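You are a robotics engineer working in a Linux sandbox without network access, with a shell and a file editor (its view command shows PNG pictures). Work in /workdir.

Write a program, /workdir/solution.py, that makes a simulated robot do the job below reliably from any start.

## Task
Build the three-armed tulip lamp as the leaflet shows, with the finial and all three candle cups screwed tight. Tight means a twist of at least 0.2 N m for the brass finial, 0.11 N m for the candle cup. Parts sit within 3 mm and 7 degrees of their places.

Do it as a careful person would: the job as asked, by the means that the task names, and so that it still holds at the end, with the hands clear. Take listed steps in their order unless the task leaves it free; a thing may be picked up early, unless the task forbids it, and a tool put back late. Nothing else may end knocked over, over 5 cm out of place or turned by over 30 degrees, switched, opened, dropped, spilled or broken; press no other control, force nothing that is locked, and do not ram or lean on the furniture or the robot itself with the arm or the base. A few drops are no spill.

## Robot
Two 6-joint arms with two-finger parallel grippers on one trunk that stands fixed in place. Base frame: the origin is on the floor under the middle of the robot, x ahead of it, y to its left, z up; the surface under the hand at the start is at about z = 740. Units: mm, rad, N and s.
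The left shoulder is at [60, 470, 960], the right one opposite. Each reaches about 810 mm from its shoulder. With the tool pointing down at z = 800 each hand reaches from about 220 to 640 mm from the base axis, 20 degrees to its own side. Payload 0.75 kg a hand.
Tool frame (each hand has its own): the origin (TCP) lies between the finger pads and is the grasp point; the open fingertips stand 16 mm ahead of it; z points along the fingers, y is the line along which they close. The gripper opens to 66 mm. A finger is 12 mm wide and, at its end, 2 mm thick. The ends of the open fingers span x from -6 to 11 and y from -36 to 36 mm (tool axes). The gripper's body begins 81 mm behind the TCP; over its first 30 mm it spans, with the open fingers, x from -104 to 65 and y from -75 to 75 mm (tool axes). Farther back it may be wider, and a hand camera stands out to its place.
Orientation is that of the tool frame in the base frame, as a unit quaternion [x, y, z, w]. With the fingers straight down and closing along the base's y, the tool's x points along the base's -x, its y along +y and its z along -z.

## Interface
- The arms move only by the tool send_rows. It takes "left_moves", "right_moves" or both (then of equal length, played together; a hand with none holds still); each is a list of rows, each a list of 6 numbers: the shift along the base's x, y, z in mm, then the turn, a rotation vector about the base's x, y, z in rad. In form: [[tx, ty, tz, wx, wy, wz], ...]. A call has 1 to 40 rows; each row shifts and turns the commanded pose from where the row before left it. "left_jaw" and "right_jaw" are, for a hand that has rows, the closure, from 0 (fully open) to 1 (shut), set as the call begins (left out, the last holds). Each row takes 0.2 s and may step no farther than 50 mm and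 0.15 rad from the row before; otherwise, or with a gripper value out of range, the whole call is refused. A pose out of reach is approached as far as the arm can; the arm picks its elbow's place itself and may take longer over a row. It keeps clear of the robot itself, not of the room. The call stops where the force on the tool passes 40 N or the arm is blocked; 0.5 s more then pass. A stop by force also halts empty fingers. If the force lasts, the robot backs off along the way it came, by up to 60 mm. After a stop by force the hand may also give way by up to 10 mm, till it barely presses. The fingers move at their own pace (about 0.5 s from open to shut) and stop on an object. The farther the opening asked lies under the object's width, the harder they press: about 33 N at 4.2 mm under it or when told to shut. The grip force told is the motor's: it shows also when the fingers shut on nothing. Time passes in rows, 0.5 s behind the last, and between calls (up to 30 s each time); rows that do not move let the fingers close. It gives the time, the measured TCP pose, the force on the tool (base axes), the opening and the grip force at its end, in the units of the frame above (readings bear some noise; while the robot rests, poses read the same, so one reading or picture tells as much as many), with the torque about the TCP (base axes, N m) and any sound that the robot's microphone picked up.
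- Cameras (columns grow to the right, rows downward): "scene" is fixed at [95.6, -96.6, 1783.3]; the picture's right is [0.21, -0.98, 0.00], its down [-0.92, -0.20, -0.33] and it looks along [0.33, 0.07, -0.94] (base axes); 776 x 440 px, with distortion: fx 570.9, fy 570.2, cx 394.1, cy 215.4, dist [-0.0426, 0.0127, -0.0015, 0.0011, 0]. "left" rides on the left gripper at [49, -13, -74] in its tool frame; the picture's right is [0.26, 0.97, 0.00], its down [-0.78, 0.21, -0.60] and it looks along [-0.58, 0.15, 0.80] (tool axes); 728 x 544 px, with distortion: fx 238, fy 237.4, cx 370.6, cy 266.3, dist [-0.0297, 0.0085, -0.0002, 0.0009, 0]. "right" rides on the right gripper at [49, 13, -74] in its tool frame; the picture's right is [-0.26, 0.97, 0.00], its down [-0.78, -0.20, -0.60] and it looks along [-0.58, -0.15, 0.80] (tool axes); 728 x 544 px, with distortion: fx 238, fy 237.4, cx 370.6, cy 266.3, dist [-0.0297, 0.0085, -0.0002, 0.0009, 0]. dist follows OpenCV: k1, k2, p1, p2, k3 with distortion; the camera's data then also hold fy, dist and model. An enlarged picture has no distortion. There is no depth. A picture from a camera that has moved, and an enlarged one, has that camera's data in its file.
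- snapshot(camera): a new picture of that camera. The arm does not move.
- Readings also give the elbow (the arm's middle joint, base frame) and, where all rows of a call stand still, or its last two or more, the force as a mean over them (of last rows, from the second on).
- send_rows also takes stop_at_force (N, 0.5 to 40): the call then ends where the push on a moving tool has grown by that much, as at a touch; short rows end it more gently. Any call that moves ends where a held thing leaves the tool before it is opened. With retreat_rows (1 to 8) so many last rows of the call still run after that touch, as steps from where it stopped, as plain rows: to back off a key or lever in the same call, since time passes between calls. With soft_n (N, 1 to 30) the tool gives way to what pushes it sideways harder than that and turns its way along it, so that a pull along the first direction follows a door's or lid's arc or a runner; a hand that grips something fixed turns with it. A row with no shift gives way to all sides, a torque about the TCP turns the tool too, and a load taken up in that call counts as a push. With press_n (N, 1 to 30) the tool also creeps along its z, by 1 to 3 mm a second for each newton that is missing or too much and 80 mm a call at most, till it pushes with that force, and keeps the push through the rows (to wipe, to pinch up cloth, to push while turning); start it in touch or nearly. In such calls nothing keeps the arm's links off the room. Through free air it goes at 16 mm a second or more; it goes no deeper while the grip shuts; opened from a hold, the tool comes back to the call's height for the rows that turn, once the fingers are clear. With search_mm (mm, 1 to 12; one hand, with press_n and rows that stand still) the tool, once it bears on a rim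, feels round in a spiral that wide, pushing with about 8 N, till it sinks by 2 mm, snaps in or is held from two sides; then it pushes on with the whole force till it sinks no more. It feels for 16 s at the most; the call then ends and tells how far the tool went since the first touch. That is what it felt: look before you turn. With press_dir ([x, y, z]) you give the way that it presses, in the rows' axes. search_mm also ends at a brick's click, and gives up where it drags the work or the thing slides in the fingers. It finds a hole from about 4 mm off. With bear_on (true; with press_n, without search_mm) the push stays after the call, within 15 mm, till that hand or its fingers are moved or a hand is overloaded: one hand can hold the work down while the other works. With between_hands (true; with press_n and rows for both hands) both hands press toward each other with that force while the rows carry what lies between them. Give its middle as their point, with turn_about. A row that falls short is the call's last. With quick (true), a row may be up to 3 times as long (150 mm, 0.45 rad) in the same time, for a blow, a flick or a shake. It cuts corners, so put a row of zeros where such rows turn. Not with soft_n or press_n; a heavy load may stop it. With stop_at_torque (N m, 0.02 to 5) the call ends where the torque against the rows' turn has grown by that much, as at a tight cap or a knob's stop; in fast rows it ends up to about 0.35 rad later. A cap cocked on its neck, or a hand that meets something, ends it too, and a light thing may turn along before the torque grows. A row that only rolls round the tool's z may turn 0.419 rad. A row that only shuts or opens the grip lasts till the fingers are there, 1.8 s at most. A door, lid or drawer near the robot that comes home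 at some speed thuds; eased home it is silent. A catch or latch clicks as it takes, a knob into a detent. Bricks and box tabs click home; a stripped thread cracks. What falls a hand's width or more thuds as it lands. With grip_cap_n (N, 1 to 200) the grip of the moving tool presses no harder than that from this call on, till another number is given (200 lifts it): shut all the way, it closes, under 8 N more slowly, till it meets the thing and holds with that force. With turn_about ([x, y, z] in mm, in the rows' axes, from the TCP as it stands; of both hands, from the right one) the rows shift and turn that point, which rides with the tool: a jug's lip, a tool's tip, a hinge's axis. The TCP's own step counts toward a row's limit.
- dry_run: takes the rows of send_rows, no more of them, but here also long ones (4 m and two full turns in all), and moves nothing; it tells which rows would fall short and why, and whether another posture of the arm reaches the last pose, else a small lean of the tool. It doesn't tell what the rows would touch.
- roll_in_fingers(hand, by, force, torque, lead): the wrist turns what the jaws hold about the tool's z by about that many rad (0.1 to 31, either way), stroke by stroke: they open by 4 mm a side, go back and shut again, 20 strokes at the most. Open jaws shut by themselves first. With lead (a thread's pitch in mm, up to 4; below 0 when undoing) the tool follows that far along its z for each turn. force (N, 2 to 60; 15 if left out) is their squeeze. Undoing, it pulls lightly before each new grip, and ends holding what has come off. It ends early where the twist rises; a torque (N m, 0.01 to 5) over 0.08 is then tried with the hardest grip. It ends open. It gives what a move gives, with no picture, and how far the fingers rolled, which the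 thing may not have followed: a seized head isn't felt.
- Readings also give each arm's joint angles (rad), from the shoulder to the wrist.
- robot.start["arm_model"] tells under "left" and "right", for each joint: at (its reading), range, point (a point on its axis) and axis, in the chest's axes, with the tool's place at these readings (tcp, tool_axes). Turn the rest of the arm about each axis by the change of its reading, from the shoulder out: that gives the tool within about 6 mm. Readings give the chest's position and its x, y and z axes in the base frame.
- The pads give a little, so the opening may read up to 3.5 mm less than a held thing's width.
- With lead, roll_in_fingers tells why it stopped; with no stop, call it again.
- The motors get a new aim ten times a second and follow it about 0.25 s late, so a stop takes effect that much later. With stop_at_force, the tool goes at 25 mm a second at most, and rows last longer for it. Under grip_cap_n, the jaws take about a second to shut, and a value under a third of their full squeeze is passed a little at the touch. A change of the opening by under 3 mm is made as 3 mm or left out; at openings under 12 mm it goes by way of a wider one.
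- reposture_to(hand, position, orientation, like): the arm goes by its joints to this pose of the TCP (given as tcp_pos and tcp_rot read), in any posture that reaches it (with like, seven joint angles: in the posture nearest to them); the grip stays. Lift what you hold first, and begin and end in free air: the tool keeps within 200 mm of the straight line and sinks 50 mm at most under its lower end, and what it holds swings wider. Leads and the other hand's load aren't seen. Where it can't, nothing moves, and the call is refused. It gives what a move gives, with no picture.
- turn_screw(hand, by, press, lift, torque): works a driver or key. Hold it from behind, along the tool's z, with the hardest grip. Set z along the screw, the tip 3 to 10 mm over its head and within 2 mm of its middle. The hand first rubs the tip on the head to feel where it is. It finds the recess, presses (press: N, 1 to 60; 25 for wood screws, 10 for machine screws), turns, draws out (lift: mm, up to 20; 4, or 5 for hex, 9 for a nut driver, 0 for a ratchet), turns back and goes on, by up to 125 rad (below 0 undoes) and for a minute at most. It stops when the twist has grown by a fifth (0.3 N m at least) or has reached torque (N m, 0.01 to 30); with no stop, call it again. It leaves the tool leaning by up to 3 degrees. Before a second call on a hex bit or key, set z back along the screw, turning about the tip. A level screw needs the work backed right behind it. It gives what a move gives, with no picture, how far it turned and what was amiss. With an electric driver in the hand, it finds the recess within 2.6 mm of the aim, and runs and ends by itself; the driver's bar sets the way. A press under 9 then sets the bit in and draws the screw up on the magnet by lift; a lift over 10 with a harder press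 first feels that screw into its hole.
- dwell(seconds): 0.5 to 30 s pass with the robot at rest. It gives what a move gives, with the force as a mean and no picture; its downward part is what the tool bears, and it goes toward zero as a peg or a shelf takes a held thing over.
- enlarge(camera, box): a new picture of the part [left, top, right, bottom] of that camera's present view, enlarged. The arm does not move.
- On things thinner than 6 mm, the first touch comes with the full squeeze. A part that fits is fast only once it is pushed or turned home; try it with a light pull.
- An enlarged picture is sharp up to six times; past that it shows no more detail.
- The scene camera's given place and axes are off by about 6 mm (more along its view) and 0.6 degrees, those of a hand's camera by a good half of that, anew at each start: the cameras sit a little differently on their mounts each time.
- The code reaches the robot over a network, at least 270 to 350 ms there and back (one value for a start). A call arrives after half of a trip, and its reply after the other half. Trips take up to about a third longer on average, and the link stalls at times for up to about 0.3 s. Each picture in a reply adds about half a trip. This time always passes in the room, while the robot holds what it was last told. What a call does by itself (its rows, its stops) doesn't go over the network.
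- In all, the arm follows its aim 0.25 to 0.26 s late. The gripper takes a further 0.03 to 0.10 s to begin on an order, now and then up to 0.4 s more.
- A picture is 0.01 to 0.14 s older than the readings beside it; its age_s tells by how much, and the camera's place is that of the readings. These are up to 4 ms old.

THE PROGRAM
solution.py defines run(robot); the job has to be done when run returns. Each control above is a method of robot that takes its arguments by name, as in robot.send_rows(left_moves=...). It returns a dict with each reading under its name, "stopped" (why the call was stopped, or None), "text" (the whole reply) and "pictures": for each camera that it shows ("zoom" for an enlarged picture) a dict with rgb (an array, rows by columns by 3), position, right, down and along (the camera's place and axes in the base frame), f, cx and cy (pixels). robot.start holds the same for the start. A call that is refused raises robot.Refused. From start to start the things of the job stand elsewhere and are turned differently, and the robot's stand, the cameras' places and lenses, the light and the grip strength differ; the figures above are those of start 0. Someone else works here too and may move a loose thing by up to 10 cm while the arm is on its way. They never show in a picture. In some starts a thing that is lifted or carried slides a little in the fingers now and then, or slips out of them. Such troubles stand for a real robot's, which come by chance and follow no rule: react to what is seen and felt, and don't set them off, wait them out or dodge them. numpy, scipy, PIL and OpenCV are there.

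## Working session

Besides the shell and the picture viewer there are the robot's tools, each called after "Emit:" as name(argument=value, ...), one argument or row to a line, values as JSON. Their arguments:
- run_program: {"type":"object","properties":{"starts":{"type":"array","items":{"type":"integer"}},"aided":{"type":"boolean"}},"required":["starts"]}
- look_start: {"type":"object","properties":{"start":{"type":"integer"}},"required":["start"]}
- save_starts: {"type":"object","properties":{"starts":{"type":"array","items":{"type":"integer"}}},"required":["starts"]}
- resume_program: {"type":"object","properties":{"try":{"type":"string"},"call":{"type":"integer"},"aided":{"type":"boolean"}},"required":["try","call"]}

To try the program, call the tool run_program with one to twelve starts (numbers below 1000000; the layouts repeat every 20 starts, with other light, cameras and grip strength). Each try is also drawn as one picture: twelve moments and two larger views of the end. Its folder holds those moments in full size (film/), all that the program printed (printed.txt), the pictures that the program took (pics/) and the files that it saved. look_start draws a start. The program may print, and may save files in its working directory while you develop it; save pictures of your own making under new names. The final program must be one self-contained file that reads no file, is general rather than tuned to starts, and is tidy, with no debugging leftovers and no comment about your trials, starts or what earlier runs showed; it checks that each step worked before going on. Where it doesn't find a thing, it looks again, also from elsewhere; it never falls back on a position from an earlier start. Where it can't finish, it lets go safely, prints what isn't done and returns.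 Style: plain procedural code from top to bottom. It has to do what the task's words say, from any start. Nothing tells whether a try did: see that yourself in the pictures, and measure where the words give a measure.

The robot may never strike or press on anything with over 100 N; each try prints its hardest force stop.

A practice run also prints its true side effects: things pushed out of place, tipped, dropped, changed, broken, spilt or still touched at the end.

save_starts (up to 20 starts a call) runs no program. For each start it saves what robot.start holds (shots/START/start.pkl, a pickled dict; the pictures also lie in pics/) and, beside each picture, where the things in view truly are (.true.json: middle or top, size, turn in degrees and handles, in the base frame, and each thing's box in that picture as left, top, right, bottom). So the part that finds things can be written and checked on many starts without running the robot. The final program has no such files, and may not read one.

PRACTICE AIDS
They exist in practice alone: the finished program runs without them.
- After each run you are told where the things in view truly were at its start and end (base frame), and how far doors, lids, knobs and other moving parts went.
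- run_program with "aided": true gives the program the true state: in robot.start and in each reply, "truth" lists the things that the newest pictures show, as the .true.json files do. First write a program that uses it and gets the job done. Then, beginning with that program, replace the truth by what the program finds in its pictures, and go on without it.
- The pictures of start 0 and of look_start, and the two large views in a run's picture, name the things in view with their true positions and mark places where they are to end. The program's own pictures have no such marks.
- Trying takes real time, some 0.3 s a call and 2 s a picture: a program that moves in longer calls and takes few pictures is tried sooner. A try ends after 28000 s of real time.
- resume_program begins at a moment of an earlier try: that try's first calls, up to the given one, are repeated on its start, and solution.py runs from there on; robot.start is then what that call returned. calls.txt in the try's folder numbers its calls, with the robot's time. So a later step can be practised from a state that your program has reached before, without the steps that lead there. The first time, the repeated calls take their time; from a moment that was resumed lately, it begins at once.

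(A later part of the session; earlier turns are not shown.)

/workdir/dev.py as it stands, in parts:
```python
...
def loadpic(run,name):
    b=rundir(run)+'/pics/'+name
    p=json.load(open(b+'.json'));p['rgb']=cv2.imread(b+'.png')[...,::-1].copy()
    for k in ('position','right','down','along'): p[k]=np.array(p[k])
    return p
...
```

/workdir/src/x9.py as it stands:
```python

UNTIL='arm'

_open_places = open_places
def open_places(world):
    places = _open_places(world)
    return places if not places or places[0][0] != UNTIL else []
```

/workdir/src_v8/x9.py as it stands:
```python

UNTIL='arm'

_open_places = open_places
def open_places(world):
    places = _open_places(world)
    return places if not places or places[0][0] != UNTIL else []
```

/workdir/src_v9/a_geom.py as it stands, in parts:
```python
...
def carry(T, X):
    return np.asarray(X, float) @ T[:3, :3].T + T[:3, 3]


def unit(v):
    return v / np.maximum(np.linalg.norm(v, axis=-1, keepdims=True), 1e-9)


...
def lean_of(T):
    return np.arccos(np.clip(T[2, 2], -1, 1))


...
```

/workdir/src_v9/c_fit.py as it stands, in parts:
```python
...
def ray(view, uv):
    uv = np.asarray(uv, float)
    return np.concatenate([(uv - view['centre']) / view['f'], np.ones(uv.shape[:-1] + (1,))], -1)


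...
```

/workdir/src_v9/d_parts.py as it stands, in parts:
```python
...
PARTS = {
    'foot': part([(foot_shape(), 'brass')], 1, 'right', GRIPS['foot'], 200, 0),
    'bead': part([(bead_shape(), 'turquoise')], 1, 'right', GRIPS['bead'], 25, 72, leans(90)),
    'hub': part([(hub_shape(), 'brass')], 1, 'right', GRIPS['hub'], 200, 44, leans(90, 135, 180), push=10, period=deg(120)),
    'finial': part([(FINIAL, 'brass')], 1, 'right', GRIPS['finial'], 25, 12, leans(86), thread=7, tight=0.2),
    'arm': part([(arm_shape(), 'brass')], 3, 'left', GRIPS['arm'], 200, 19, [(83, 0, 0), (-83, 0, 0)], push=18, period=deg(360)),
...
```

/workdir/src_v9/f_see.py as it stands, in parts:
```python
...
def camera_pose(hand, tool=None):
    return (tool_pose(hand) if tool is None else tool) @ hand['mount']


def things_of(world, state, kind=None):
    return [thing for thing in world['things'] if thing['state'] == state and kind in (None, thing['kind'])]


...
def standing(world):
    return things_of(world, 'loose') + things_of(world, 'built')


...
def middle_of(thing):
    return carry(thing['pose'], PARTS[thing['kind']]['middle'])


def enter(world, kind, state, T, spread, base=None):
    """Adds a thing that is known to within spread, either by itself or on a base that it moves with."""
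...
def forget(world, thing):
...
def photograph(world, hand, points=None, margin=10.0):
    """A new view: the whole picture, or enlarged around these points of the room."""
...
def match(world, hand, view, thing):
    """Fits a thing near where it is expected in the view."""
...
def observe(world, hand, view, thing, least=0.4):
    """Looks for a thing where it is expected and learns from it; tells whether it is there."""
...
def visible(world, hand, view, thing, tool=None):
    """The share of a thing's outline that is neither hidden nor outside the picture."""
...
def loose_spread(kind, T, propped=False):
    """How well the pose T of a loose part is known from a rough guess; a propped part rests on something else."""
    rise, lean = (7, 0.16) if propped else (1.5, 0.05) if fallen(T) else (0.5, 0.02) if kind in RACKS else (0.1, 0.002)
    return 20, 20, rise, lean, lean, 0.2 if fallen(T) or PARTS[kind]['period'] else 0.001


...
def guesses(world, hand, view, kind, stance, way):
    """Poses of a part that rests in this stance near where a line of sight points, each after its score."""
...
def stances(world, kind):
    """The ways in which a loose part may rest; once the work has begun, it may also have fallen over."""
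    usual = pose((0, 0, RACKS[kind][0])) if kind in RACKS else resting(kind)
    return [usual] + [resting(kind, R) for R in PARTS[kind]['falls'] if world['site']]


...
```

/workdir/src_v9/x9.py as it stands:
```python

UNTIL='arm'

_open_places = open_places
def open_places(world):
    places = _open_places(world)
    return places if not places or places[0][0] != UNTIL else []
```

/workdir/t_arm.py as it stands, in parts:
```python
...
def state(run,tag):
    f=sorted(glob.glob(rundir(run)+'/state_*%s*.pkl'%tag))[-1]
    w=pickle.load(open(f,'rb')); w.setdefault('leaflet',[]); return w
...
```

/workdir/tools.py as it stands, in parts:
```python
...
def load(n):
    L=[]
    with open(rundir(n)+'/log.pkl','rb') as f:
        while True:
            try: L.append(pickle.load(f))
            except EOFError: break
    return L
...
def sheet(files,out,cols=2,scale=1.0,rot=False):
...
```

View /workdir/v/a.png

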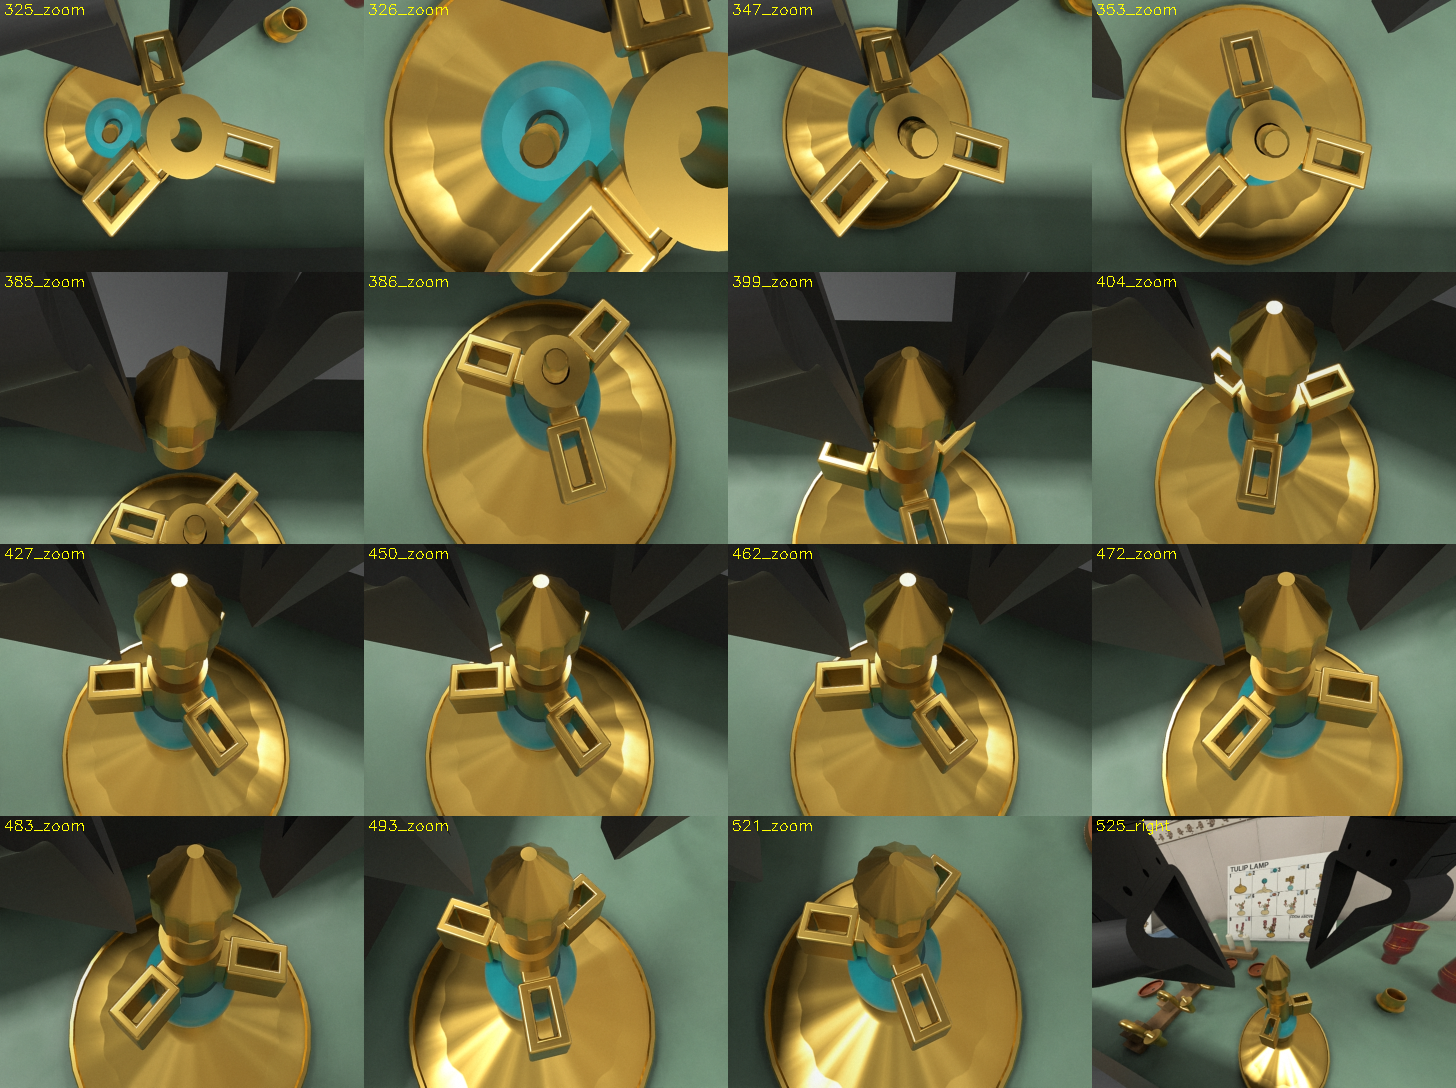

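```bash
cd /workdir && python3 - <<'E'
from tools import *
d='runs/043_start60/pics/'
N=sorted([os.path.basename(f)[:-4] for f in glob.glob(d+'*.png')],key=lambda n:int(n.split('_')[0]))
N=[n for n in N if not n.startswith('000')]
C=[l.split() for l in open('runs/043_start60/calls.txt') if 'snapshot' in l or 'enlarge' in l]
for n,c in zip(N,C):
    j=json.load(open(d+n+'.json'))
    if 250<float(c[1])<900: print(n,c[0],c[1],np.round(j['position']).astype(int),end=' | ')
print(len(N),len(C))
E
```

```text
148_zoom 119 270.7 [ 272 -270  835] | 152_zoom 123 277.3 [ 272 -269  867] | 156_zoom 126 290.7 [256 -61 993] | 157_zoom 127 291.7 [256 -61 993] | 180_zoom 148 337.8 [247 -78 898] | 187_zoom 154 346.8 [248 -77 948] | 188_right 155 348.0 [248 -77 948] | 194_right 160 362.0 [ 263 -389  888] | 195_zoom 161 363.8 [ 262 -389  887] | 207_zoom 172 382.2 [ 264 -389  835] | 211_zoom 176 389.1 [ 263 -389  866] | 218_right 183 400.0 [ 262 -391  960] | 221_right 185 413.6 [247 -84 995] | 223_right 187 419.4 [ 322 -230 1039] | 225_right 189 425.1 [ 251 -321 1036] | 226_zoom 190 429.5 [ 251 -322 1035] | 230_right 193 444.4 [ 164 -349  896] | 231_zoom 194 448.5 [ 163 -349  895] | 233_right 196 454.2 [ 163 -349  894] | 234_zoom 197 458.2 [ 162 -350  895] | 235_zoom 198 464.6 [ 162 -350  894] | 238_right 200 477.4 [246 -82 994] | 240_right 202 483.1 [ 321 -233 1039] | 242_right 204 488.8 [ 249 -321 1034] | 243_zoom 205 493.3 [ 249 -321 1034] | 252_right 213 510.4 [ 226 -345  900] | 253_zoom 214 511.4 [ 226 -346  900] | 265_zoom 225 529.9 [ 227 -345  851] | 269_zoom 229 536.9 [ 228 -345  881] | 273_zoom 232 548.3 [291 -33 993] | 274_zoom 233 549.6 [291 -33 993] | 291_zoom 249 584.7 [275 -49 954] | 292_zoom 250 586.0 [276 -49 954] | 299_zoom 257 596.3 [ 277  -48 1009] | 301_zoom 259 604.9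 [ 233  -58 1008] | 303_right 261 607.5 [ 233  -58 1008] | 304_zoom 262 611.6 [ 234  -59 1009] | 306_zoom 263 618.4 [ 233  -59 1010] | 307_zoom 264 624.2 [ 233  -59 1011] | 309_right 266 633.6 [245 -82 994] | 311_right 268 639.4 [ 323 -234 1037] | 314_right 270 644.8 [ 251 -321 1034] | 316_right 272 652.9 [ 444 -251 1076] | 318_right 274 658.5 [ 449 -437 1078] | 320_right 276 668.0 [ 301 -437 1040] | 322_right 278 677.4 [ 293 -437 1035] | 325_right 280 684.0 [ 309 -130 1045] | 326_zoom 281 688.5 [ 309 -129 1046] | 328_right 283 699.2 [ 430 -158 1076] | 329_zoom 284 701.7 [ 430 -158 1075] | 331_right 286 713.0 [ 268 -186 1032] | 334_right 288 720.4 [ 508 -359 1066] | 336_right 290 732.5 [ 278 -208 1044] | 337_zoom 291 738.8 [ 277 -208 1043] | 341_left 294 760.7 [ 319  233 1034] | 343_left 296 768.7 [ 255  320 1033] | 345_left 298 776.9 [ 449  252 1072] | 347_left 300 787.1 [ 459  440 1073] | 349_left 302 797.6 [ 301  442 1038] | 352_left 304 807.5 [ 309  444 1033] | 354_left 306 818.9 [ 302  130 1041] | 356_left 308 827.4 [ 435  154 1072] | 357_zoom 309 831.9 [ 435  154 1073] | 359_left 311 842.9 [ 273  187 1035] | 362_left 313 857.9 [ 514  357 1064] | 364_left 315 866.0 [ 272  216 1038] | 367_zoom 318 888.0 [231 -58 980] | 369_right 320 891.0 [230 -59 978] | 370_zoom 321 894.8 [230 -59 978] | 210 210
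```

```bash
cd /workdir && python3 - <<'E'
from tools import *
d='runs/043_start60/pics/'
n='207_zoom 211_zoom 226_zoom 231_zoom 235_zoom 253_zoom 265_zoom 269_zoom 273_zoom 274_zoom 291_zoom 292_zoom 299_zoom 301_zoom 303_right 325_right'.split()
sheet([d+x+'.png' for x in n],'v/a.png',4,0.5,True)
E
sed -n 232,262p runs/043_start60/calls.txt | tr '\n' ';'
```

```text
232 548.3 s enlarge;233 549.6 s enlarge;234 553.6 s send_rows;235 555.7 s send_rows;236 557.8 s send_rows;237 560.0 s send_rows;238 562.3 s send_rows;239 564.0 s send_rows;240 566.1 s send_rows;241 568.2 s send_rows;242 570.2 s send_rows;243 572.3 s send_rows;244 574.8 s send_rows;245 577.3 s send_rows;246 579.4 s send_rows;247 581.7 s send_rows;248 584.3 s send_rows;249 584.7 s enlarge;250 586.0 s enlarge;251 588.7 s send_rows;252 590.0 s send_rows;253 592.5 s send_rows;254 593.7 s send_rows;255 594.5 s dry_run;256 596.0 s send_rows;257 596.3 s enlarge;258 604.5 s send_rows;259 604.9 s enlarge;260 607.2 s send_rows;261 607.5 s snapshot;262 611.6 s enlarge;
```

View /workdir/v/a.png

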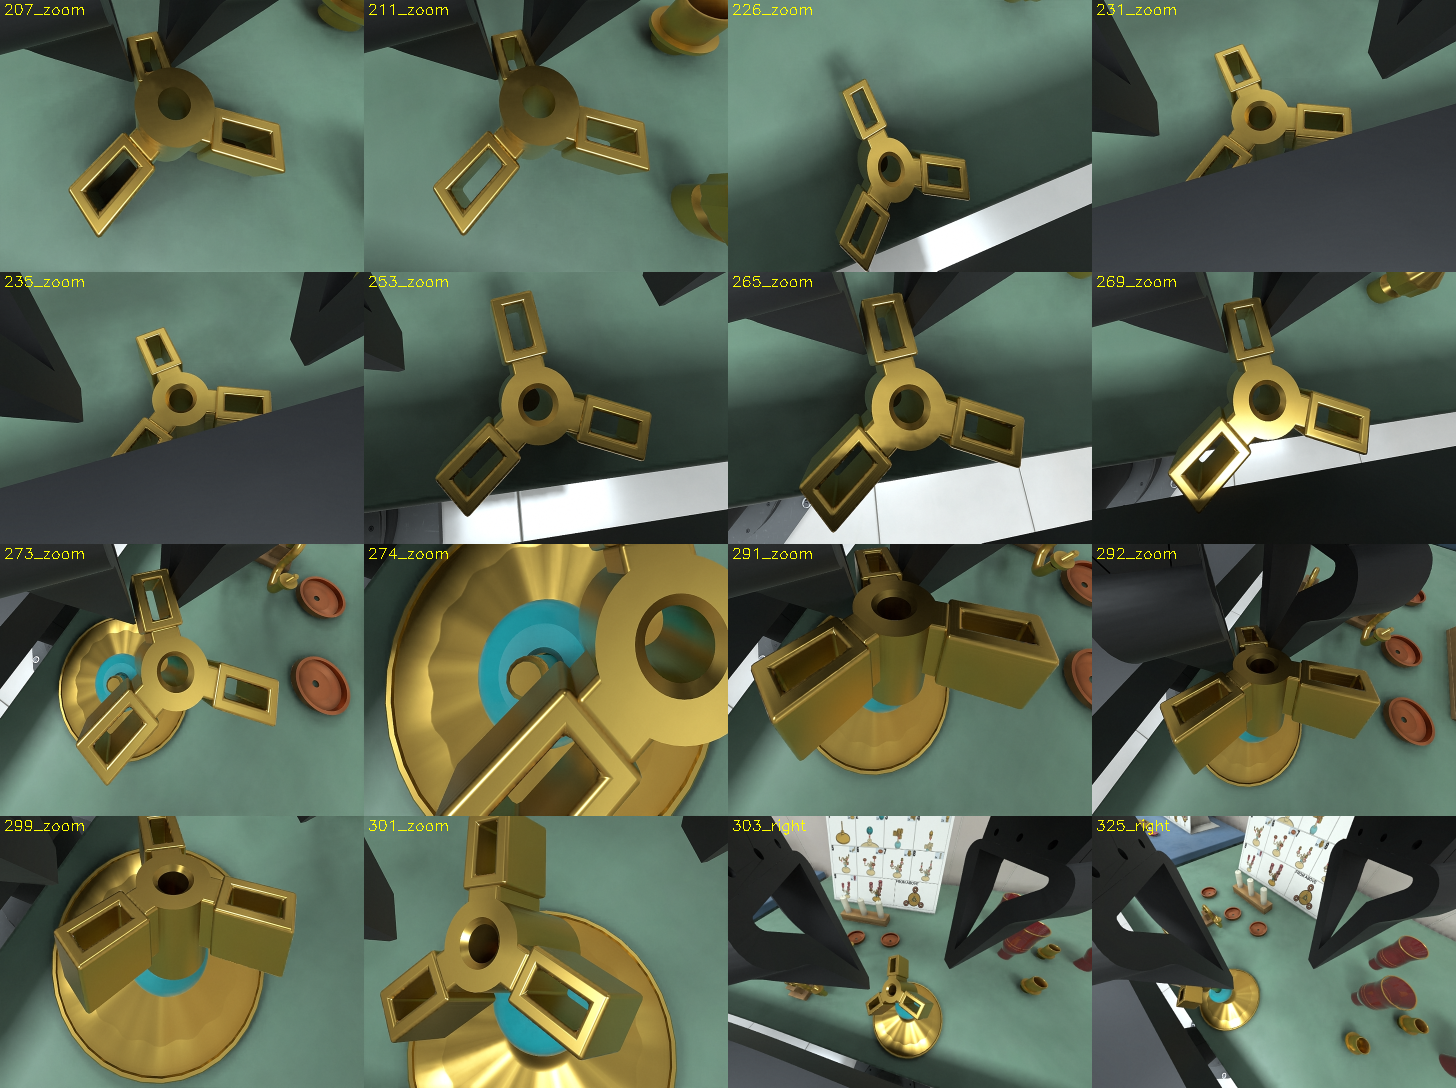

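```bash
cd /workdir && ./build.sh x9.py && cat src/c_fit.py
```

```text
2383 solution.py


# ---------------------------------------------------------------- fitting shapes to pictures
# A view is an undistorted, colour-balanced picture with its lens. An item is (shape, material, pose).
# Poses in this section are in the camera's frame.

def chroma(image):
    image = image + 6
    return np.log(image[..., 0] / image[..., 1]), np.log(image[..., 2] / image[..., 1])


def is_table(image):
    red, blue = chroma(image)
    return (red < -0.08) & (red > -0.45) & (blue < 0) & (blue > -0.35) & (image[..., 1] > 64)


def colour_balance(rgb):
    """The gains that give the green table top its standard colour."""
    image = cv2.GaussianBlur(rgb.astype(np.float32), (0, 0), 1.0)
    table = is_table(image)
    return TABLE_COLOUR / np.median(image[table], 0) if table.mean() > 0.02 else np.ones(3)


def view_of(picture, gains):
    rgb = picture['rgb']
    f, cx, cy = picture['f'], picture['cx'], picture['cy']
    if 'dist' in picture:
        lens = np.array([[f, 0, cx], [0, picture['fy'], cy], [0, 0, 1]])
        plain = np.array([[f, 0, cx], [0, f, cy], [0, 0, 1]])
        rgb = cv2.undistort(rgb, lens, np.array(picture['dist'], float), None, plain)
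    axes = Rotation.from_matrix(np.array([picture['right'], picture['down'], picture['along']]).T).as_matrix()
    return dict(image=cv2.GaussianBlur((rgb * gains).astype(np.float32), (0, 0), 0.8), f=f, centre=np.array([cx, cy]),
                size=np.array(rgb.shape[1::-1]), told=pose(picture['position'], axes))


def likeness(view, material):
    """How much each pixel looks like the material, from 0 to 1."""
    def above(x, width):
        return np.clip(0.5 + x / (2 * width), 0, 1)

    if material not in view:
        red, blue = chroma(view['image'])
        light = view['image'].max(-1)
        if material == 'brass':
            like = np.maximum(above(-blue - 0.42, 0.15) * above(-blue - 0.9 * red - 0.05, 0.12),
                              above(light - 235, 15) * above(red + 0.03, 0.03) * above(-blue - 0.06, 0.04))
        elif material == 'copper':
            like = above(red - 0.08, 0.1) * above(-blue - 0.15, 0.08) * above(blue + 1.2 * red + 0.5, 0.15)
        elif material == 'glass':
            like = above(red + 0.02, 0.1) * above(red - 0.2 + above(light - 50, 10) * above(150 - light, 30) * 0.25, 0.08)
        elif material == 'gilt':
            like = cv2.GaussianBlur(view['image'][..., 1] - 1.1 * view['image'][..., 2], (0, 0), 1.3) / 40
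        elif material == 'turquoise':
            like = above(-red - 0.42, 0.12) * above(blue + 0.14, 0.06)
        elif material == 'wax':
            like = above(red + 0.11, 0.05) * above(0.14 - red, 0.05) * above(blue + 0.3, 0.08) * above(light - 85, 20)
            like = np.maximum(like, 0.35 * above(red + 0.2, 0.04) * above(0.1 - red, 0.05) * above(95 - light, 15))
        else:
            like = above(red + 0.12, 0.05) * above(0.25 - abs(blue), 0.1) * above(85 - light, 15)
        view[material] = like.astype(np.float32)
    return view[material]


def project(view, X):
    return view['centre'] + view['f'] * X[..., :2] / np.maximum(X[..., 2:], 1e-3)


def ray(view, uv):
    uv = np.asarray(uv, float)
    return np.concatenate([(uv - view['centre']) / view['f'], np.ones(uv.shape[:-1] + (1,))], -1)


def in_picture(view, uv, margin=4):
    return ((uv > margin) & (uv < view['size'] - 1 - margin)).all(-1)


def sample(image, at):
    at = at.astype(np.float32)
    return cv2.remap(image, at[..., 0], at[..., 1], cv2.INTER_LINEAR, borderMode=cv2.BORDER_REPLICATE)


def solids_of(items, T=np.eye(4)):
    return [(T @ at @ S, *rest) for model, _, at in items for S, *rest in model['solids']]


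def drawn(view, items, T, others=()):
    """The outline of items that stand in the frame T: for each item its material and its points,
    the directions across them and where it ends. Others are items that may hide them."""
    out = []
    for model, material, at in items:
        back = inv(T @ at)
        X, N, outer = outline(model, back[:3, 3], solids_of(others, back))
        X, N = carry(at, X), N @ at[:3, :3].T
        C = carry(T, X)
        keep = np.flatnonzero(in_picture(view, project(view, C)))
        if len(keep):
            spaced = np.rint(C[keep, :2] / C[keep, 2:] * np.median(C[keep, 2]) / 0.6)
            keep = keep[np.unique(spaced, axis=0, return_index=True)[1]]
            out.append((material, X[keep], N[keep], outer[keep] | (material == 'gilt')))
    return out


def edges_across(view, material, uv, across, outer, reach):
    """The edges (for gilt, the thin lines) on a short line across each pixel:
    their offsets and how well they suit (0 to 1)."""
    k = np.arange(-reach - 3, reach + 4)
    lines = [uv[:, None] + side * across[:, None, ::-1] * [1, -1] + k[:, None] * across[:, None] for side in (-2, 0, 2)]
    colour = sum(sample(view['image'], at) for at in lines) / 3
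    like = sum(sample(likeness(view, material), at) for at in lines) / 3
    height = like[:, 2:-2] if material == 'gilt' else np.linalg.norm(colour[:, 3:-1] - colour[:, 1:-3], axis=-1) / 2
    left, mid, right = height[:, :-2], height[:, 1:-1], height[:, 2:]
    peak = (mid > left) & (mid >= right)
    offset = k[3:-3] + np.where(peak, (right - left) / np.maximum(2 * (2 * mid - left - right), 1e-6), 0)
    if material == 'gilt':
        contrast, suit = np.maximum(mid - (like[:, :-6] + like[:, 6:]) / 2 - 0.015, 0) / 0.04, 1.0
    else:
        contrast = np.maximum(mid - 0.7, 0) / (1.0 + 0.025 * colour[:, 3:-3].mean(-1))
        inside, outside = np.maximum(like[:, :-6], like[:, 1:-5]), like[:, 6:]
        suit = np.where(outer[:, None], (0.05 + 0.95 * inside) * (1 - 0.65 * outside), 0.35 * (inside + outside))
    return offset, peak * suit * contrast ** 2 / (1 + contrast ** 2)


def slide(view, items, T, others, reach, count=1):
    """The poses, shifted across the view by up to reach pixels, at which the outline encloses
    its colour best, each after its score (1 at the most)."""
    reach, points = int(reach), []
    score = np.zeros((2 * reach + 1, 2 * reach + 1), np.float32)
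    for material, X, N, outer in drawn(view, items[:1], T, others):
        C, across = carry(T, X[outer]), unit((N[outer] @ T[:3, :3].T)[:, :2])
        like = np.pad(cv2.GaussianBlur(likeness(view, material), (0, 0), 1.5), reach + 4, mode='edge')
        for side, weight in ((-3, 1.0), (3, -0.6)):
            for u, v in np.rint(project(view, C) + side * across).astype(int) + 4:
                score += weight * like[v:v + 2 * reach + 1, u:u + 2 * reach + 1]
        points += list(C)
    if len(points) < 10:
        return []
    peaks = np.argwhere((score == ndimage.maximum_filter(score, 11)) & (score > 0.15 * len(points)))
    peaks = peaks[np.argsort(-score[tuple(peaks.T)])[:count]]
    middle = np.mean(points, 0)
    at = project(view, middle)
    return [(score[tuple(p)] / len(points), pose((ray(view, at + p[::-1] - reach) - ray(view, at)) * middle[2]) @ T)
            for p in peaks]


def refine(view, items, T, others, expected, doubt, blur):
    """Draws the outline of items onto the edges in the view by moving their frame T, which is held
    to the expected pose by the covariance doubt (mm and rad in its own axes). Gives the pose, the
    share of the outline that lies on edges, and what the picture alone tells about the pose."""
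    hold = np.linalg.inv(doubt)
    result = dict(pose=T, share=0.0, count=0, information=np.zeros((6, 6)))
    finest = max(1.0, items[0][0].get('rough', 0.2) * view['f'] / max(np.linalg.norm(T[:3, 3]), 60))
    for sigma in np.maximum(blur, 0.9 * finest):
        rows = []
        for material, X, N, outer in drawn(view, items, T, others):
            C, across = carry(T, X), unit((N @ T[:3, :3].T)[:, :2])
            g = (np.c_[across, -(across * C[:, :2]).sum(1) / C[:, 2]] * view['f'] / C[:, 2:]) @ T[:3, :3]
            rows.append((np.c_[g, np.cross(X, g)], outer,
                         *edges_across(view, material, project(view, C), across, outer, int(2.5 * sigma + 1))))
        if not rows:
            break
        J, outer, offset, strength = (np.concatenate(v) for v in zip(*rows))
        trust = np.where(outer, 1.0, np.clip(2.0 / sigma, 0, 1) ** 2) / (2.0 * sigma) ** 2
        step, off = np.zeros(6), difference(expected, T)
        for _ in range(4):
            miss = offset - (J @ step)[:, None]
            w = strength * np.exp(-0.5 * (miss / sigma) ** 2)
            total = w.sum(1)
            weighted = J.T * (trust * total / (total + 0.2))
            step = np.linalg.solve(weighted @ J + hold, weighted @ ((w * offset).sum(1) / (total + 1e-9)) - hold @ off)
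        T = nudged(T, step)
        met = (strength * np.exp(-0.5 * (miss / (1.2 * finest)) ** 2)).max(1)
        result = dict(pose=T, share=met.sum() / np.where(outer, 1, 0.7).sum(), count=len(J), information=weighted @ J)
    return result


def best_fit(view, items, middle, expected, doubt, others):
    """Fits items near their expected pose, searching as widely as the doubt about it calls for."""
    at = carry(expected, middle)
    G = (expected[:3, :3] @ lever(np.zeros(3), middle)[:3])[:2] * view['f'] / max(at[2], 30)
    pixels = np.sqrt(np.linalg.eigvalsh(G @ doubt @ G.T)[-1])
    spread, axes = np.linalg.eigh(doubt[3:, 3:])
    turned, spread = doubt[:, 3:] @ axes[:, -1] / spread[-1], np.sqrt(spread[-1])
    amounts = np.linspace(-2.4, 2.4, 2 * max(2, round(10 * spread)) + 1) * spread if spread > 0.09 else [0.0]
    results = []
    for amount in sorted(np.round(amounts, 4), key=abs):
        guess = nudged(expected, amount * turned)
        starts = [(guess, 9)] * bool(pixels <= 4) if amount else [(guess, np.clip(1.5 * pixels, 2.5, 9))]
        if pixels > 4:
            starts += [(T, 5) for _, T in slide(view, items, guess, others, min(3 * pixels, 150), 1 if amount else 2)]
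        for T, blur in starts:
            result = refine(view, items, T, others, expected, doubt, np.r_[np.geomspace(blur, 0.9, int(3 + blur / 2)), 0.9])
            result['step'] = difference(expected, result['pose'])
            result['surprise'] = np.sqrt(result['step'] @ np.linalg.solve(doubt, result['step']))
            results.append(result)
        if not 0.12 * (spread < 0.35) <= max(result['share'] for result in results) < 0.65:
            break
    return max(results, key=lambda result: result['share'] - 0.015 * result['surprise'])
```

Emit:
run_program(
  starts=[60,69],
)

```text
start 60: the program ran to its end; ended at 779 s after 365 calls; force stops 0; side effects: none; picture: runs/044_start60/film.png
truly, at the start (base frame, mm): lamp foot middle [390.0, -103.0, 806.0], turned -58.0 degrees; turquoise bead middle [220.0, -253.0, 754.0], turned -97.0 degrees; lamp hub middle [286.0, -383.0, 756.0], turned -64.0 degrees; lamp arm middle [260.0, 165.0, 782.0], turned -90.0 degrees; drip pan middle [450.0, 63.0, 746.0], turned -98.0 degrees; short candle middle [530.0, 240.0, 780.0], turned -90.0 degrees; tulip shade middle [609.0, -256.0, 790.0], turned -112.0 degrees; lamp arm middle [315.0, 165.0, 782.0], turned -90.0 degrees; drip pan middle [434.0, 165.0, 746.0], turned -91.0 degrees; short candle middle [530.0, 180.0, 780.0], turned -90.0 degrees; tulip shade middle [484.0, -261.0, 790.0], turned -59.0 degrees; lamp arm middle [370.0, 165.0, 782.0], turned -90.0 degrees; drip pan middle [437.0, 309.0, 746.0], turned -114.0 degrees; short candle middle [530.0, 120.0, 780.0], turned -90.0 degrees; tulip shade middle [496.0, -455.0, 790.0], turned -88.0 degrees; brass finial middle [266.0, -463.0, 764.0], turned -77.0 degrees
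truly, at the end (base frame, mm): lamp foot middle [270.0, -34.0, 806.0], turned -52.0 degrees; turquoise bead middle [270.0, -34.0, 814.0], turned 135.0 degrees; lamp hub middle [276.0, -34.0, 844.0], turned -83.0 degrees; lamp arm middle [260.0, 165.0, 782.0], turned -90.0 degrees; drip pan middle [450.0, 63.0, 746.0], turned -98.0 degrees; short candle middle [530.0, 240.0, 780.0], turned -90.0 degrees; tulip shade middle [609.0, -256.0, 790.0], turned -112.0 degrees; lamp arm middle [315.0, 165.0, 782.0], turned -90.0 degrees; drip pan middle [434.0, 165.0, 746.0], turned -91.0 degrees; short candle middle [530.0, 180.0, 780.0], turned -90.0 degrees; tulip shade middle [484.0, -261.0, 790.0], turned -59.0 degrees; lamp arm middle [370.0, 165.0, 782.0], turned -90.0 degrees; drip pan middle [437.0, 309.0, 746.0], turned -114.0 degrees; tulip shade middle [496.0, -455.0, 790.0], turned -88.0 degrees; brass finial middle [270.0, -34.0, 884.0], turned 87.0 degrees; candle cup middle [388.0, -287.0, 759.0], turned -121.0 degrees
missing {} t 153.0 calls 66 cpu 43
The finial takes a twist of 0.37 N m.
missing {} t 778.4 calls 365 cpu 86
The lamp is built.

start 69: the program ran to its end; ended at 2485 s after 1167 calls; force stops 0; side effects: none; picture: runs/044_start69/film.png
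truly, at the start (base frame, mm): lamp foot middle [417.0, -79.0, 806.0], turned -87.0 degrees; turquoise bead middle [261.0, -274.0, 754.0], turned -58.0 degrees; lamp hub middle [227.0, -383.0, 756.0], turned -124.0 degrees; lamp arm middle [210.0, 165.0, 782.0], turned -90.0 degrees; drip pan middle [269.0, 45.0, 746.0], turned -113.0 degrees; short candle middle [480.0, 240.0, 780.0], turned -90.0 degrees; tulip shade middle [526.0, -273.0, 790.0], turned -118.0 degrees; lamp arm middle [265.0, 165.0, 782.0], turned -90.0 degrees; drip pan middle [420.0, 163.0, 746.0], turned -92.0 degrees; short candle middle [480.0, 180.0, 780.0], turned -90.0 degrees; tulip shade middle [423.0, -320.0, 790.0], turned -108.0 degrees; lamp arm middle [320.0, 165.0, 782.0], turned -90.0 degrees; drip pan middle [292.0, 314.0, 746.0], turned -84.0 degrees; short candle middle [480.0, 120.0, 780.0], turned -90.0 degrees; tulip shade middle [414.0, -496.0, 790.0], turned -97.0 degrees; brass finial middle [281.0, -461.0, 764.0], turned -105.0 degrees
truly, at the end (base frame, mm): lamp foot middle [267.0, -33.0, 806.0], turned -94.0 degrees; turquoise bead middle [267.0, -33.0, 814.0], turned 45.0 degrees; lamp hub middle [273.0, -31.0, 844.0], turned -77.0 degrees; lamp arm middle [210.0, 165.0, 782.0], turned -90.0 degrees; drip pan middle [401.0, 314.0, 746.0], turned -107.0 degrees; short candle middle [480.0, 240.0, 780.0], turned -90.0 degrees; tulip shade middle [526.0, -273.0, 790.0], turned -118.0 degrees; lamp arm middle [265.0, 165.0, 782.0], turned -90.0 degrees; drip pan middle [420.0, 163.0, 746.0], turned -92.0 degrees; short candle middle [480.0, 180.0, 780.0], turned -90.0 degrees; tulip shade middle [423.0, -320.0, 790.0], turned -108.0 degrees; lamp arm middle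 [320.0, 165.0, 782.0], turned -90.0 degrees; drip pan middle [292.0, 314.0, 746.0], turned -84.0 degrees; short candle middle [480.0, 120.0, 780.0], turned -90.0 degrees; tulip shade middle [414.0, -496.0, 790.0], turned -97.0 degrees; brass finial middle [267.0, -33.0, 884.0], turned -65.0 degrees
missing {} t 128.9 calls 54 cpu 36
the hub is no longer where it was; looking again
the finial has slipped out of the fingers; looking again
the finial has slipped out of the fingers; looking again
the finial cannot be brought to the lamp; looking again
the finial cannot be brought to the lamp; looking again
The finial takes a twist of 0.34 N m.
missing {} t 2485.2 calls 1167 cpu 320
The lamp is built.
```

```bash
cd /workdir; ls runs/044_start60 | grep state | tr '\n' ' '; ls runs/044_start69 | grep state | tr '\n' ' '; grep -E "TROUBLE|FOUND|PUT|GRIP|SHIFT|REPLY" runs/044_start69/dev.txt | cut -c1-150 | head -80; cat t_arm.py | head -20; cat dev.py | head -30
```

```text
state_0066_survey.pkl state_0092_done_foot.pkl state_0114_lifted_bead.pkl state_0145_in_bead0.pkl state_0151_done_bead0.pkl state_0172_lifted_hub.pkl state_0191_in_hub0.pkl state_0197_done_hub0.pkl state_0222_lifted_finial.pkl state_0236_in_finial0.pkl state_0362_done_finial0.pkl state_0054_survey.pkl state_0077_lifted_pan.pkl state_0131_done_foot.pkl state_0153_lifted_bead.pkl state_0179_in_bead0.pkl state_0186_done_bead0.pkl state_0199_recover1.pkl state_0235_lifted_finial.pkl state_0275_lifted_hub.pkl state_0299_in_hub0.pkl state_0305_done_hub0.pkl state_0326_lifted_finial.pkl state_0328_recover1.pkl state_0366_lifted_finial.pkl state_0419_lifted_finial.pkl state_0420_recover2.pkl state_0463_lifted_finial.pkl state_0507_lifted_finial.pkl state_0551_lifted_finial.pkl state_0599_lifted_finial.pkl state_0647_lifted_finial.pkl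 state_0665_recover3.pkl state_0701_lifted_finial.pkl state_0745_lifted_finial.pkl state_0790_lifted_finial.pkl state_0833_lifted_finial.pkl state_0882_lifted_finial.pkl state_0900_recover4.pkl state_0935_lifted_finial.pkl state_0981_lifted_finial.pkl state_1020_lifted_finial.pkl state_1039_in_finial0.pkl state_1162_done_finial0.pkl [56 138s] GRIP left pan (268 43 746) lean 0 cost 0.0 tool lean 0 cpu 0.4
[57 138s] GRIP right pan (268 43 746) lean 0 cost 0.0 tool lean 0 cpu 0.4
[58 138s] GRIP left pan (268 43 746) lean 0 cost 0.0 tool lean 0 cpu 3.1
[102 232s] PUT pan (402 313 746) lean 0
[105 241s] GRIP right foot (413 -82 806) lean 0 cost 0.0 tool lean 0 cpu 0.5
[133 298s] GRIP right bead (256 -272 754) lean 0 cost 0.0 tool lean 0 cpu 4.6
[191 405s] GRIP right hub (218 -377 756) lean 0 cost 1.7 tool lean 20 cpu 0.9
[199 419s] FOUND hub (210 -456 756) lean 0 axis (0.00 -0.00 1.00)
[199 419s] TROUBLE the hub is no longer where it was
[208 450s] GRIP right hub (210 -456 756) lean 0 None cpu 1.0
[210 460s] GRIP left hub (210 -456 756) lean 0 None cpu 0.0
[212 460s] GRIP right hub (210 -456 756) lean 0 None cpu 0.8
[212 460s] GRIP left hub (210 -456 756) lean 0 None cpu 0.0
[214 463s] GRIP right finial (275 -459 764) lean 0 cost 0.0 tool lean 0 cpu 0.4
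[215 466s] GRIP left finial (275 -459 764) lean 0 None cpu 0.0
[216 466s] GRIP right finial (275 -459 764) lean 0 cost 0.0 tool lean 0 cpu 0.6
[252 537s] PUT finial (521 -421 764) lean 0
[255 540s] GRIP right hub (210 -456 756) lean 0 cost 1.7 tool lean 20 cpu 0.6
[307 645s] GRIP right finial (521 -421 764) lean 0 cost 0.0 tool lean 0 cpu 1.8
[328 686s] REPLY stopped in row 7 (right hand): the held thing left the tool; the commanded 
[328 686s] TROUBLE the finial has slipped out of the fingers
[334 691s] FOUND finial (507 -458 753) lean 83 axis (-0.24 -0.96 0.12)
[340 714s] FOUND finial (506 -458 754) lean 81 axis (-0.26 -0.95 0.15)
[346 726s] GRIP right finial (506 -458 754) lean 81 cost 25.0 tool lean 17 cpu 0.4
[346 726s] GRIP left finial (506 -458 754) lean 81 None cpu 0.0
[347 726s] GRIP right finial (506 -458 754) lean 81 cost 25.0 tool lean 25 cpu 1.3
[387 815s] FOUND finial (267 -285 751) lean 89 axis (-0.73 -0.68 0.02)
[387 815s] PUT finial (267 -285 751) lean 89
[392 826s] GRIP right finial (267 -285 751) lean 89 cost 25.0 tool lean 16 cpu 1.2
[392 826s] GRIP left finial (267 -285 751) lean 89 None cpu 0.0
[392 826s] GRIP right finial (267 -285 751) lean 89 None cpu 1.0
[392 826s] GRIP right finial (267 -285 751) lean 89 None cpu 1.1
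[392 826s] GRIP right finial (267 -285 751) lean 89 None cpu 1.1
[392 826s] GRIP right finial (267 -285 751) lean 89 None cpu 1.0
[395 826s] GRIP right finial (267 -285 751) lean 89 cost 25.0 tool lean 16 cpu 1.2
[420 881s] REPLY stopped in row 6 (right hand): the held thing left the tool; the commanded 
[420 881s] TROUBLE the finial has slipped out of the fingers
[426 886s] FOUND finial (276 -277 751) lean 89 axis (-0.73 -0.68 0.01)
[432 906s] FOUND finial (277 -278 751) lean 90 axis (-0.73 -0.68 -0.00)
[437 917s] GRIP right finial (277 -278 751) lean 90 cost 25.0 tool lean 15 cpu 1.2
[437 917s] GRIP left finial (277 -278 751) lean 90 None cpu 0.0
[437 917s] GRIP right finial (277 -278 751) lean 90 None cpu 1.2
[437 917s] GRIP right finial (277 -278 751) lean 90 None cpu 1.2
[437 917s] GRIP right finial (277 -278 751) lean 90 None cpu 1.2
[437 917s] GRIP right finial (277 -278 751) lean 90 None cpu 1.1
[440 917s] GRIP right finial (277 -278 751) lean 90 cost 25.0 tool lean 15 cpu 1.4
[481 1010s] FOUND finial (520 -422 752) lean 89 axis (-1.00 -0.09 0.01)
[481 1010s] PUT finial (520 -422 752) lean 89
[486 1022s] GRIP right finial (520 -422 752) lean 89 cost 25.0 tool lean 1 cpu 0.7
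[486 1022s] GRIP left finial (520 -422 752) lean 89 None cpu 0.0
[486 1022s] GRIP right finial (520 -422 752) lean 89 None cpu 0.8
[486 1022s] GRIP right finial (520 -422 752) lean 89 None cpu 0.9
[486 1022s] GRIP right finial (520 -422 752) lean 89 None cpu 0.9
[486 1022s] GRIP right finial (520 -422 752) lean 89 None cpu 0.8
[488 1022s] GRIP right finial (520 -422 752) lean 89 cost 25.0 tool lean 1 cpu 1.1
[525 1102s] FOUND finial (282 -288 751) lean 89 axis (-0.78 -0.63 0.01)
[525 1102s] PUT finial (282 -288 751) lean 89
[530 1113s] GRIP right finial (282 -288 751) lean 89 cost 25.0 tool lean 1 cpu 1.1
[530 1113s] GRIP left finial (282 -288 751) lean 89 None cpu 0.0
[530 1113s] GRIP right finial (282 -288 751) lean 89 None cpu 1.1
[530 1113s] GRIP right finial (282 -288 751) lean 89 None cpu 1.1
[530 1113s] GRIP right finial (282 -288 751) lean 89 None cpu 1.1
[530 1113s] GRIP right finial (282 -288 751) lean 89 None cpu 1.0
[532 1113s] GRIP right finial (282 -288 751) lean 89 cost 25.0 tool lean 1 cpu 1.3
[569 1196s] FOUND finial (522 -421 752) lean 89 axis (-0.99 -0.10 0.01)
[569 1196s] PUT finial (522 -421 752) lean 89
[574 1207s] GRIP right finial (522 -421 752) lean 89 cost 25.0 tool lean 1 cpu 0.8
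[574 1207s] GRIP left finial (522 -421 752) lean 89 None cpu 0.0
[574 1207s] GRIP right finial (522 -421 752) lean 89 None cpu 0.8
[574 1207s] GRIP right finial (522 -421 752) lean 89 None cpu 0.9
[574 1207s] GRIP right finial (522 -421 752) lean 89 None cpu 0.8
[574 1207s] GRIP right finial (522 -421 752) lean 89 None cpu 0.8
[576 1207s] GRIP right finial (522 -421 752) lean 89 cost 25.0 tool lean 1 cpu 1.1
[617 1296s] FOUND finial (279 -288 751) lean 89 axis (-0.77 -0.64 0.01)
[617 1296s] PUT finial (279 -288 751) lean 89
[622 1307s] GRIP right finial (279 -288 751) lean 89 cost 25.0 tool lean 1 cpu 1.1
[622 1307s] GRIP left finial (279 -288 751) lean 89 None cpu 0.0
[622 1307s] GRIP right finial (279 -288 751) lean 89 None cpu 1.1
[622 1307s] GRIP right finial (279 -288 751) lean 89 None cpu 1.0
[622 1307s] GRIP right finial (279 -288 751) lean 89 None cpu 1.0
from rp import *
def state(run,tag):
    f=sorted(glob.glob(rundir(run)+'/state_*%s*.pkl'%tag))[-1]
    w=pickle.load(open(f,'rb')); w.setdefault('leaflet',[]); return w
def tilt_of(way): 
    R=way['pose'][:3,:3]; return int(round(np.degrees(np.arctan2(-R[1,2],-R[2,2])))), int(np.sign(R[0,1]))
ways=[w for w in PARTS['arm']['grips'] if w['cost']>=25 and abs(w['pose'][0,1])>0.9 and abs(tilt_of(w)[0])<=65]
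if __name__=='__main__':
  for run in [(26,3),(26,19),(26,18)]:
    w=state(run,'done_finial'); print(run)
    arms=sorted(things_of(w,'loose','arm'),key=lambda t:-t['pose'][0,3])
    for k in (0,2):
      a=arms[k]; a['state']='rack'
      pts=obstacles(w)
      for side in ('left','right'):
        h=w['hands'][side]
        for flip in (0,np.pi):
            g=a['pose']@upright(0,0,0,flip)
            ok=[(tilt_of(y),round(c,1)) for y in ways if np.isfinite(c:=awkwardness(h,g@y['pose'],45,gripper_hulls(y['width'],opening(y)),pts))]
            if ok: print('  rack',g[:2,3].round(),side,round(flip),' '.join('%d/%d:%.0f'%(*t,c) for t,c in ok))
from tools import *
import sys
def lib(*names):
    g={}
    exec(''.join(open('/workdir/src/'+n+'.py').read() for n in names),g)
    return g
def loadpic(run,name):
    b=rundir(run)+'/pics/'+name
    p=json.load(open(b+'.json'));p['rgb']=cv2.imread(b+'.png')[...,::-1].copy()
    for k in ('position','right','down','along'): p[k]=np.array(p[k])
    return p
def overlay(G,view,items,others=(),S=1,col=(0,0,255),im=None):
    if im is None:
        im=np.clip(view['image'][...,::-1],0,255).astype(np.uint8)
        im=cv2.resize(im,None,fx=S,fy=S,interpolation=cv2.INTER_CUBIC) if S!=1 else im.copy()
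    for m,T in items:
        X,uv,a=G['drawn'](view,m,T,others)
        if not len(X): continue
        o,s=G['edges_across'](view,uv,a,3)
        good=(s*np.exp(-0.5*(o/1.2)**2)).max(1)
        for p,g in zip(uv,good):
            cv2.circle(im,tuple(int(v) for v in np.rint(((p+0.5)*S-0.5)*16)),14 if S==1 else 20,(255,0,0) if g>0.35 else col,-1,cv2.LINE_AA,4)
    return im
def crop_to(G,view,m,T,im,S=1,pad=20,size=None):
    X,uv,a=G['drawn'](view,m,T,())
    lo=np.maximum(uv.min(0)-pad,0).astype(int)*S;hi=(uv.max(0)+pad).astype(int)*S
    c=im[lo[1]:hi[1],lo[0]:hi[0]]
    if size:
        k=size/max(c.shape[:2]);c=cv2.resize(c,None,fx=k,fy=k,interpolation=cv2.INTER_AREA if k<1 else cv2.INTER_CUBIC)
    return c
```

```bash
cd /workdir && cat > t_up.py <<'E'
from t_arm import *
import copy
run=(43,60)
def setup(name,tag='done_bead'):
    w=state((44,60),tag); h=w['hands']['right']
    for t in things_of(w,'loose','hub'): forget(w,t)
    h['width']=66.0; h['held']=None
    return w,h
def shoot(w,h,name):
    class Rb:
        def snapshot(s,camera): return dict(pictures={camera:loadpic(run,name)})
    h['robot']=Rb(); return photograph(w,h)
if __name__=='__main__':
  for whole,zoom in (('225_right','226_zoom'),('230_right','231_zoom'),('233_right','235_zoom'),('242_right','243_zoom'),('252_right','253_zoom')):
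    w,h=setup(whole); v=shoot(w,h,whole)
    for t in sorted(standing(w),key=lambda t:np.linalg.norm(middle_of(t)-camera_pose(h)[:3,3]))[:6]:
        if visible(w,h,v,t)>0.7: observe(w,h,v,t,0.3)
    v=shoot(w,h,zoom); way=unit(ray(v,v['size']/2)); print(zoom)
    for st in stances(w,'hub'):
        for sc,k,T in guesses(w,h,v,'hub',st,way)[:1]:
            o=[]
            for propped in (False,True):
                t=enter(w,k,'loose',T,loose_spread(k,T,propped)); r=match(w,h,v,t); forget(w,t); at=camera_pose(h)@r['pose']
                o.append('sh %.2f su %.1f n %d z %.1f lean %.0f'%(r['share'],r['surprise'],r['count'],carry(at,PARTS[k]['middle'])[2],np.degrees(lean_of(at))))
            print('   %3.0f %.2f'%(np.degrees(lean_of(st)),sc),o)
E
python3 t_up.py
```

```text
226_zoom
     0 0.43 ['sh 0.54 su 4.3 n 474 z 765.7 lean 2', 'sh 0.58 su 1.8 n 410 z 765.9 lean 10']
231_zoom
235_zoom
243_zoom
     0 0.42 ['sh 0.55 su 4.3 n 480 z 765.8 lean 2', 'sh 0.58 su 1.4 n 416 z 757.1 lean 11']
253_zoom
```

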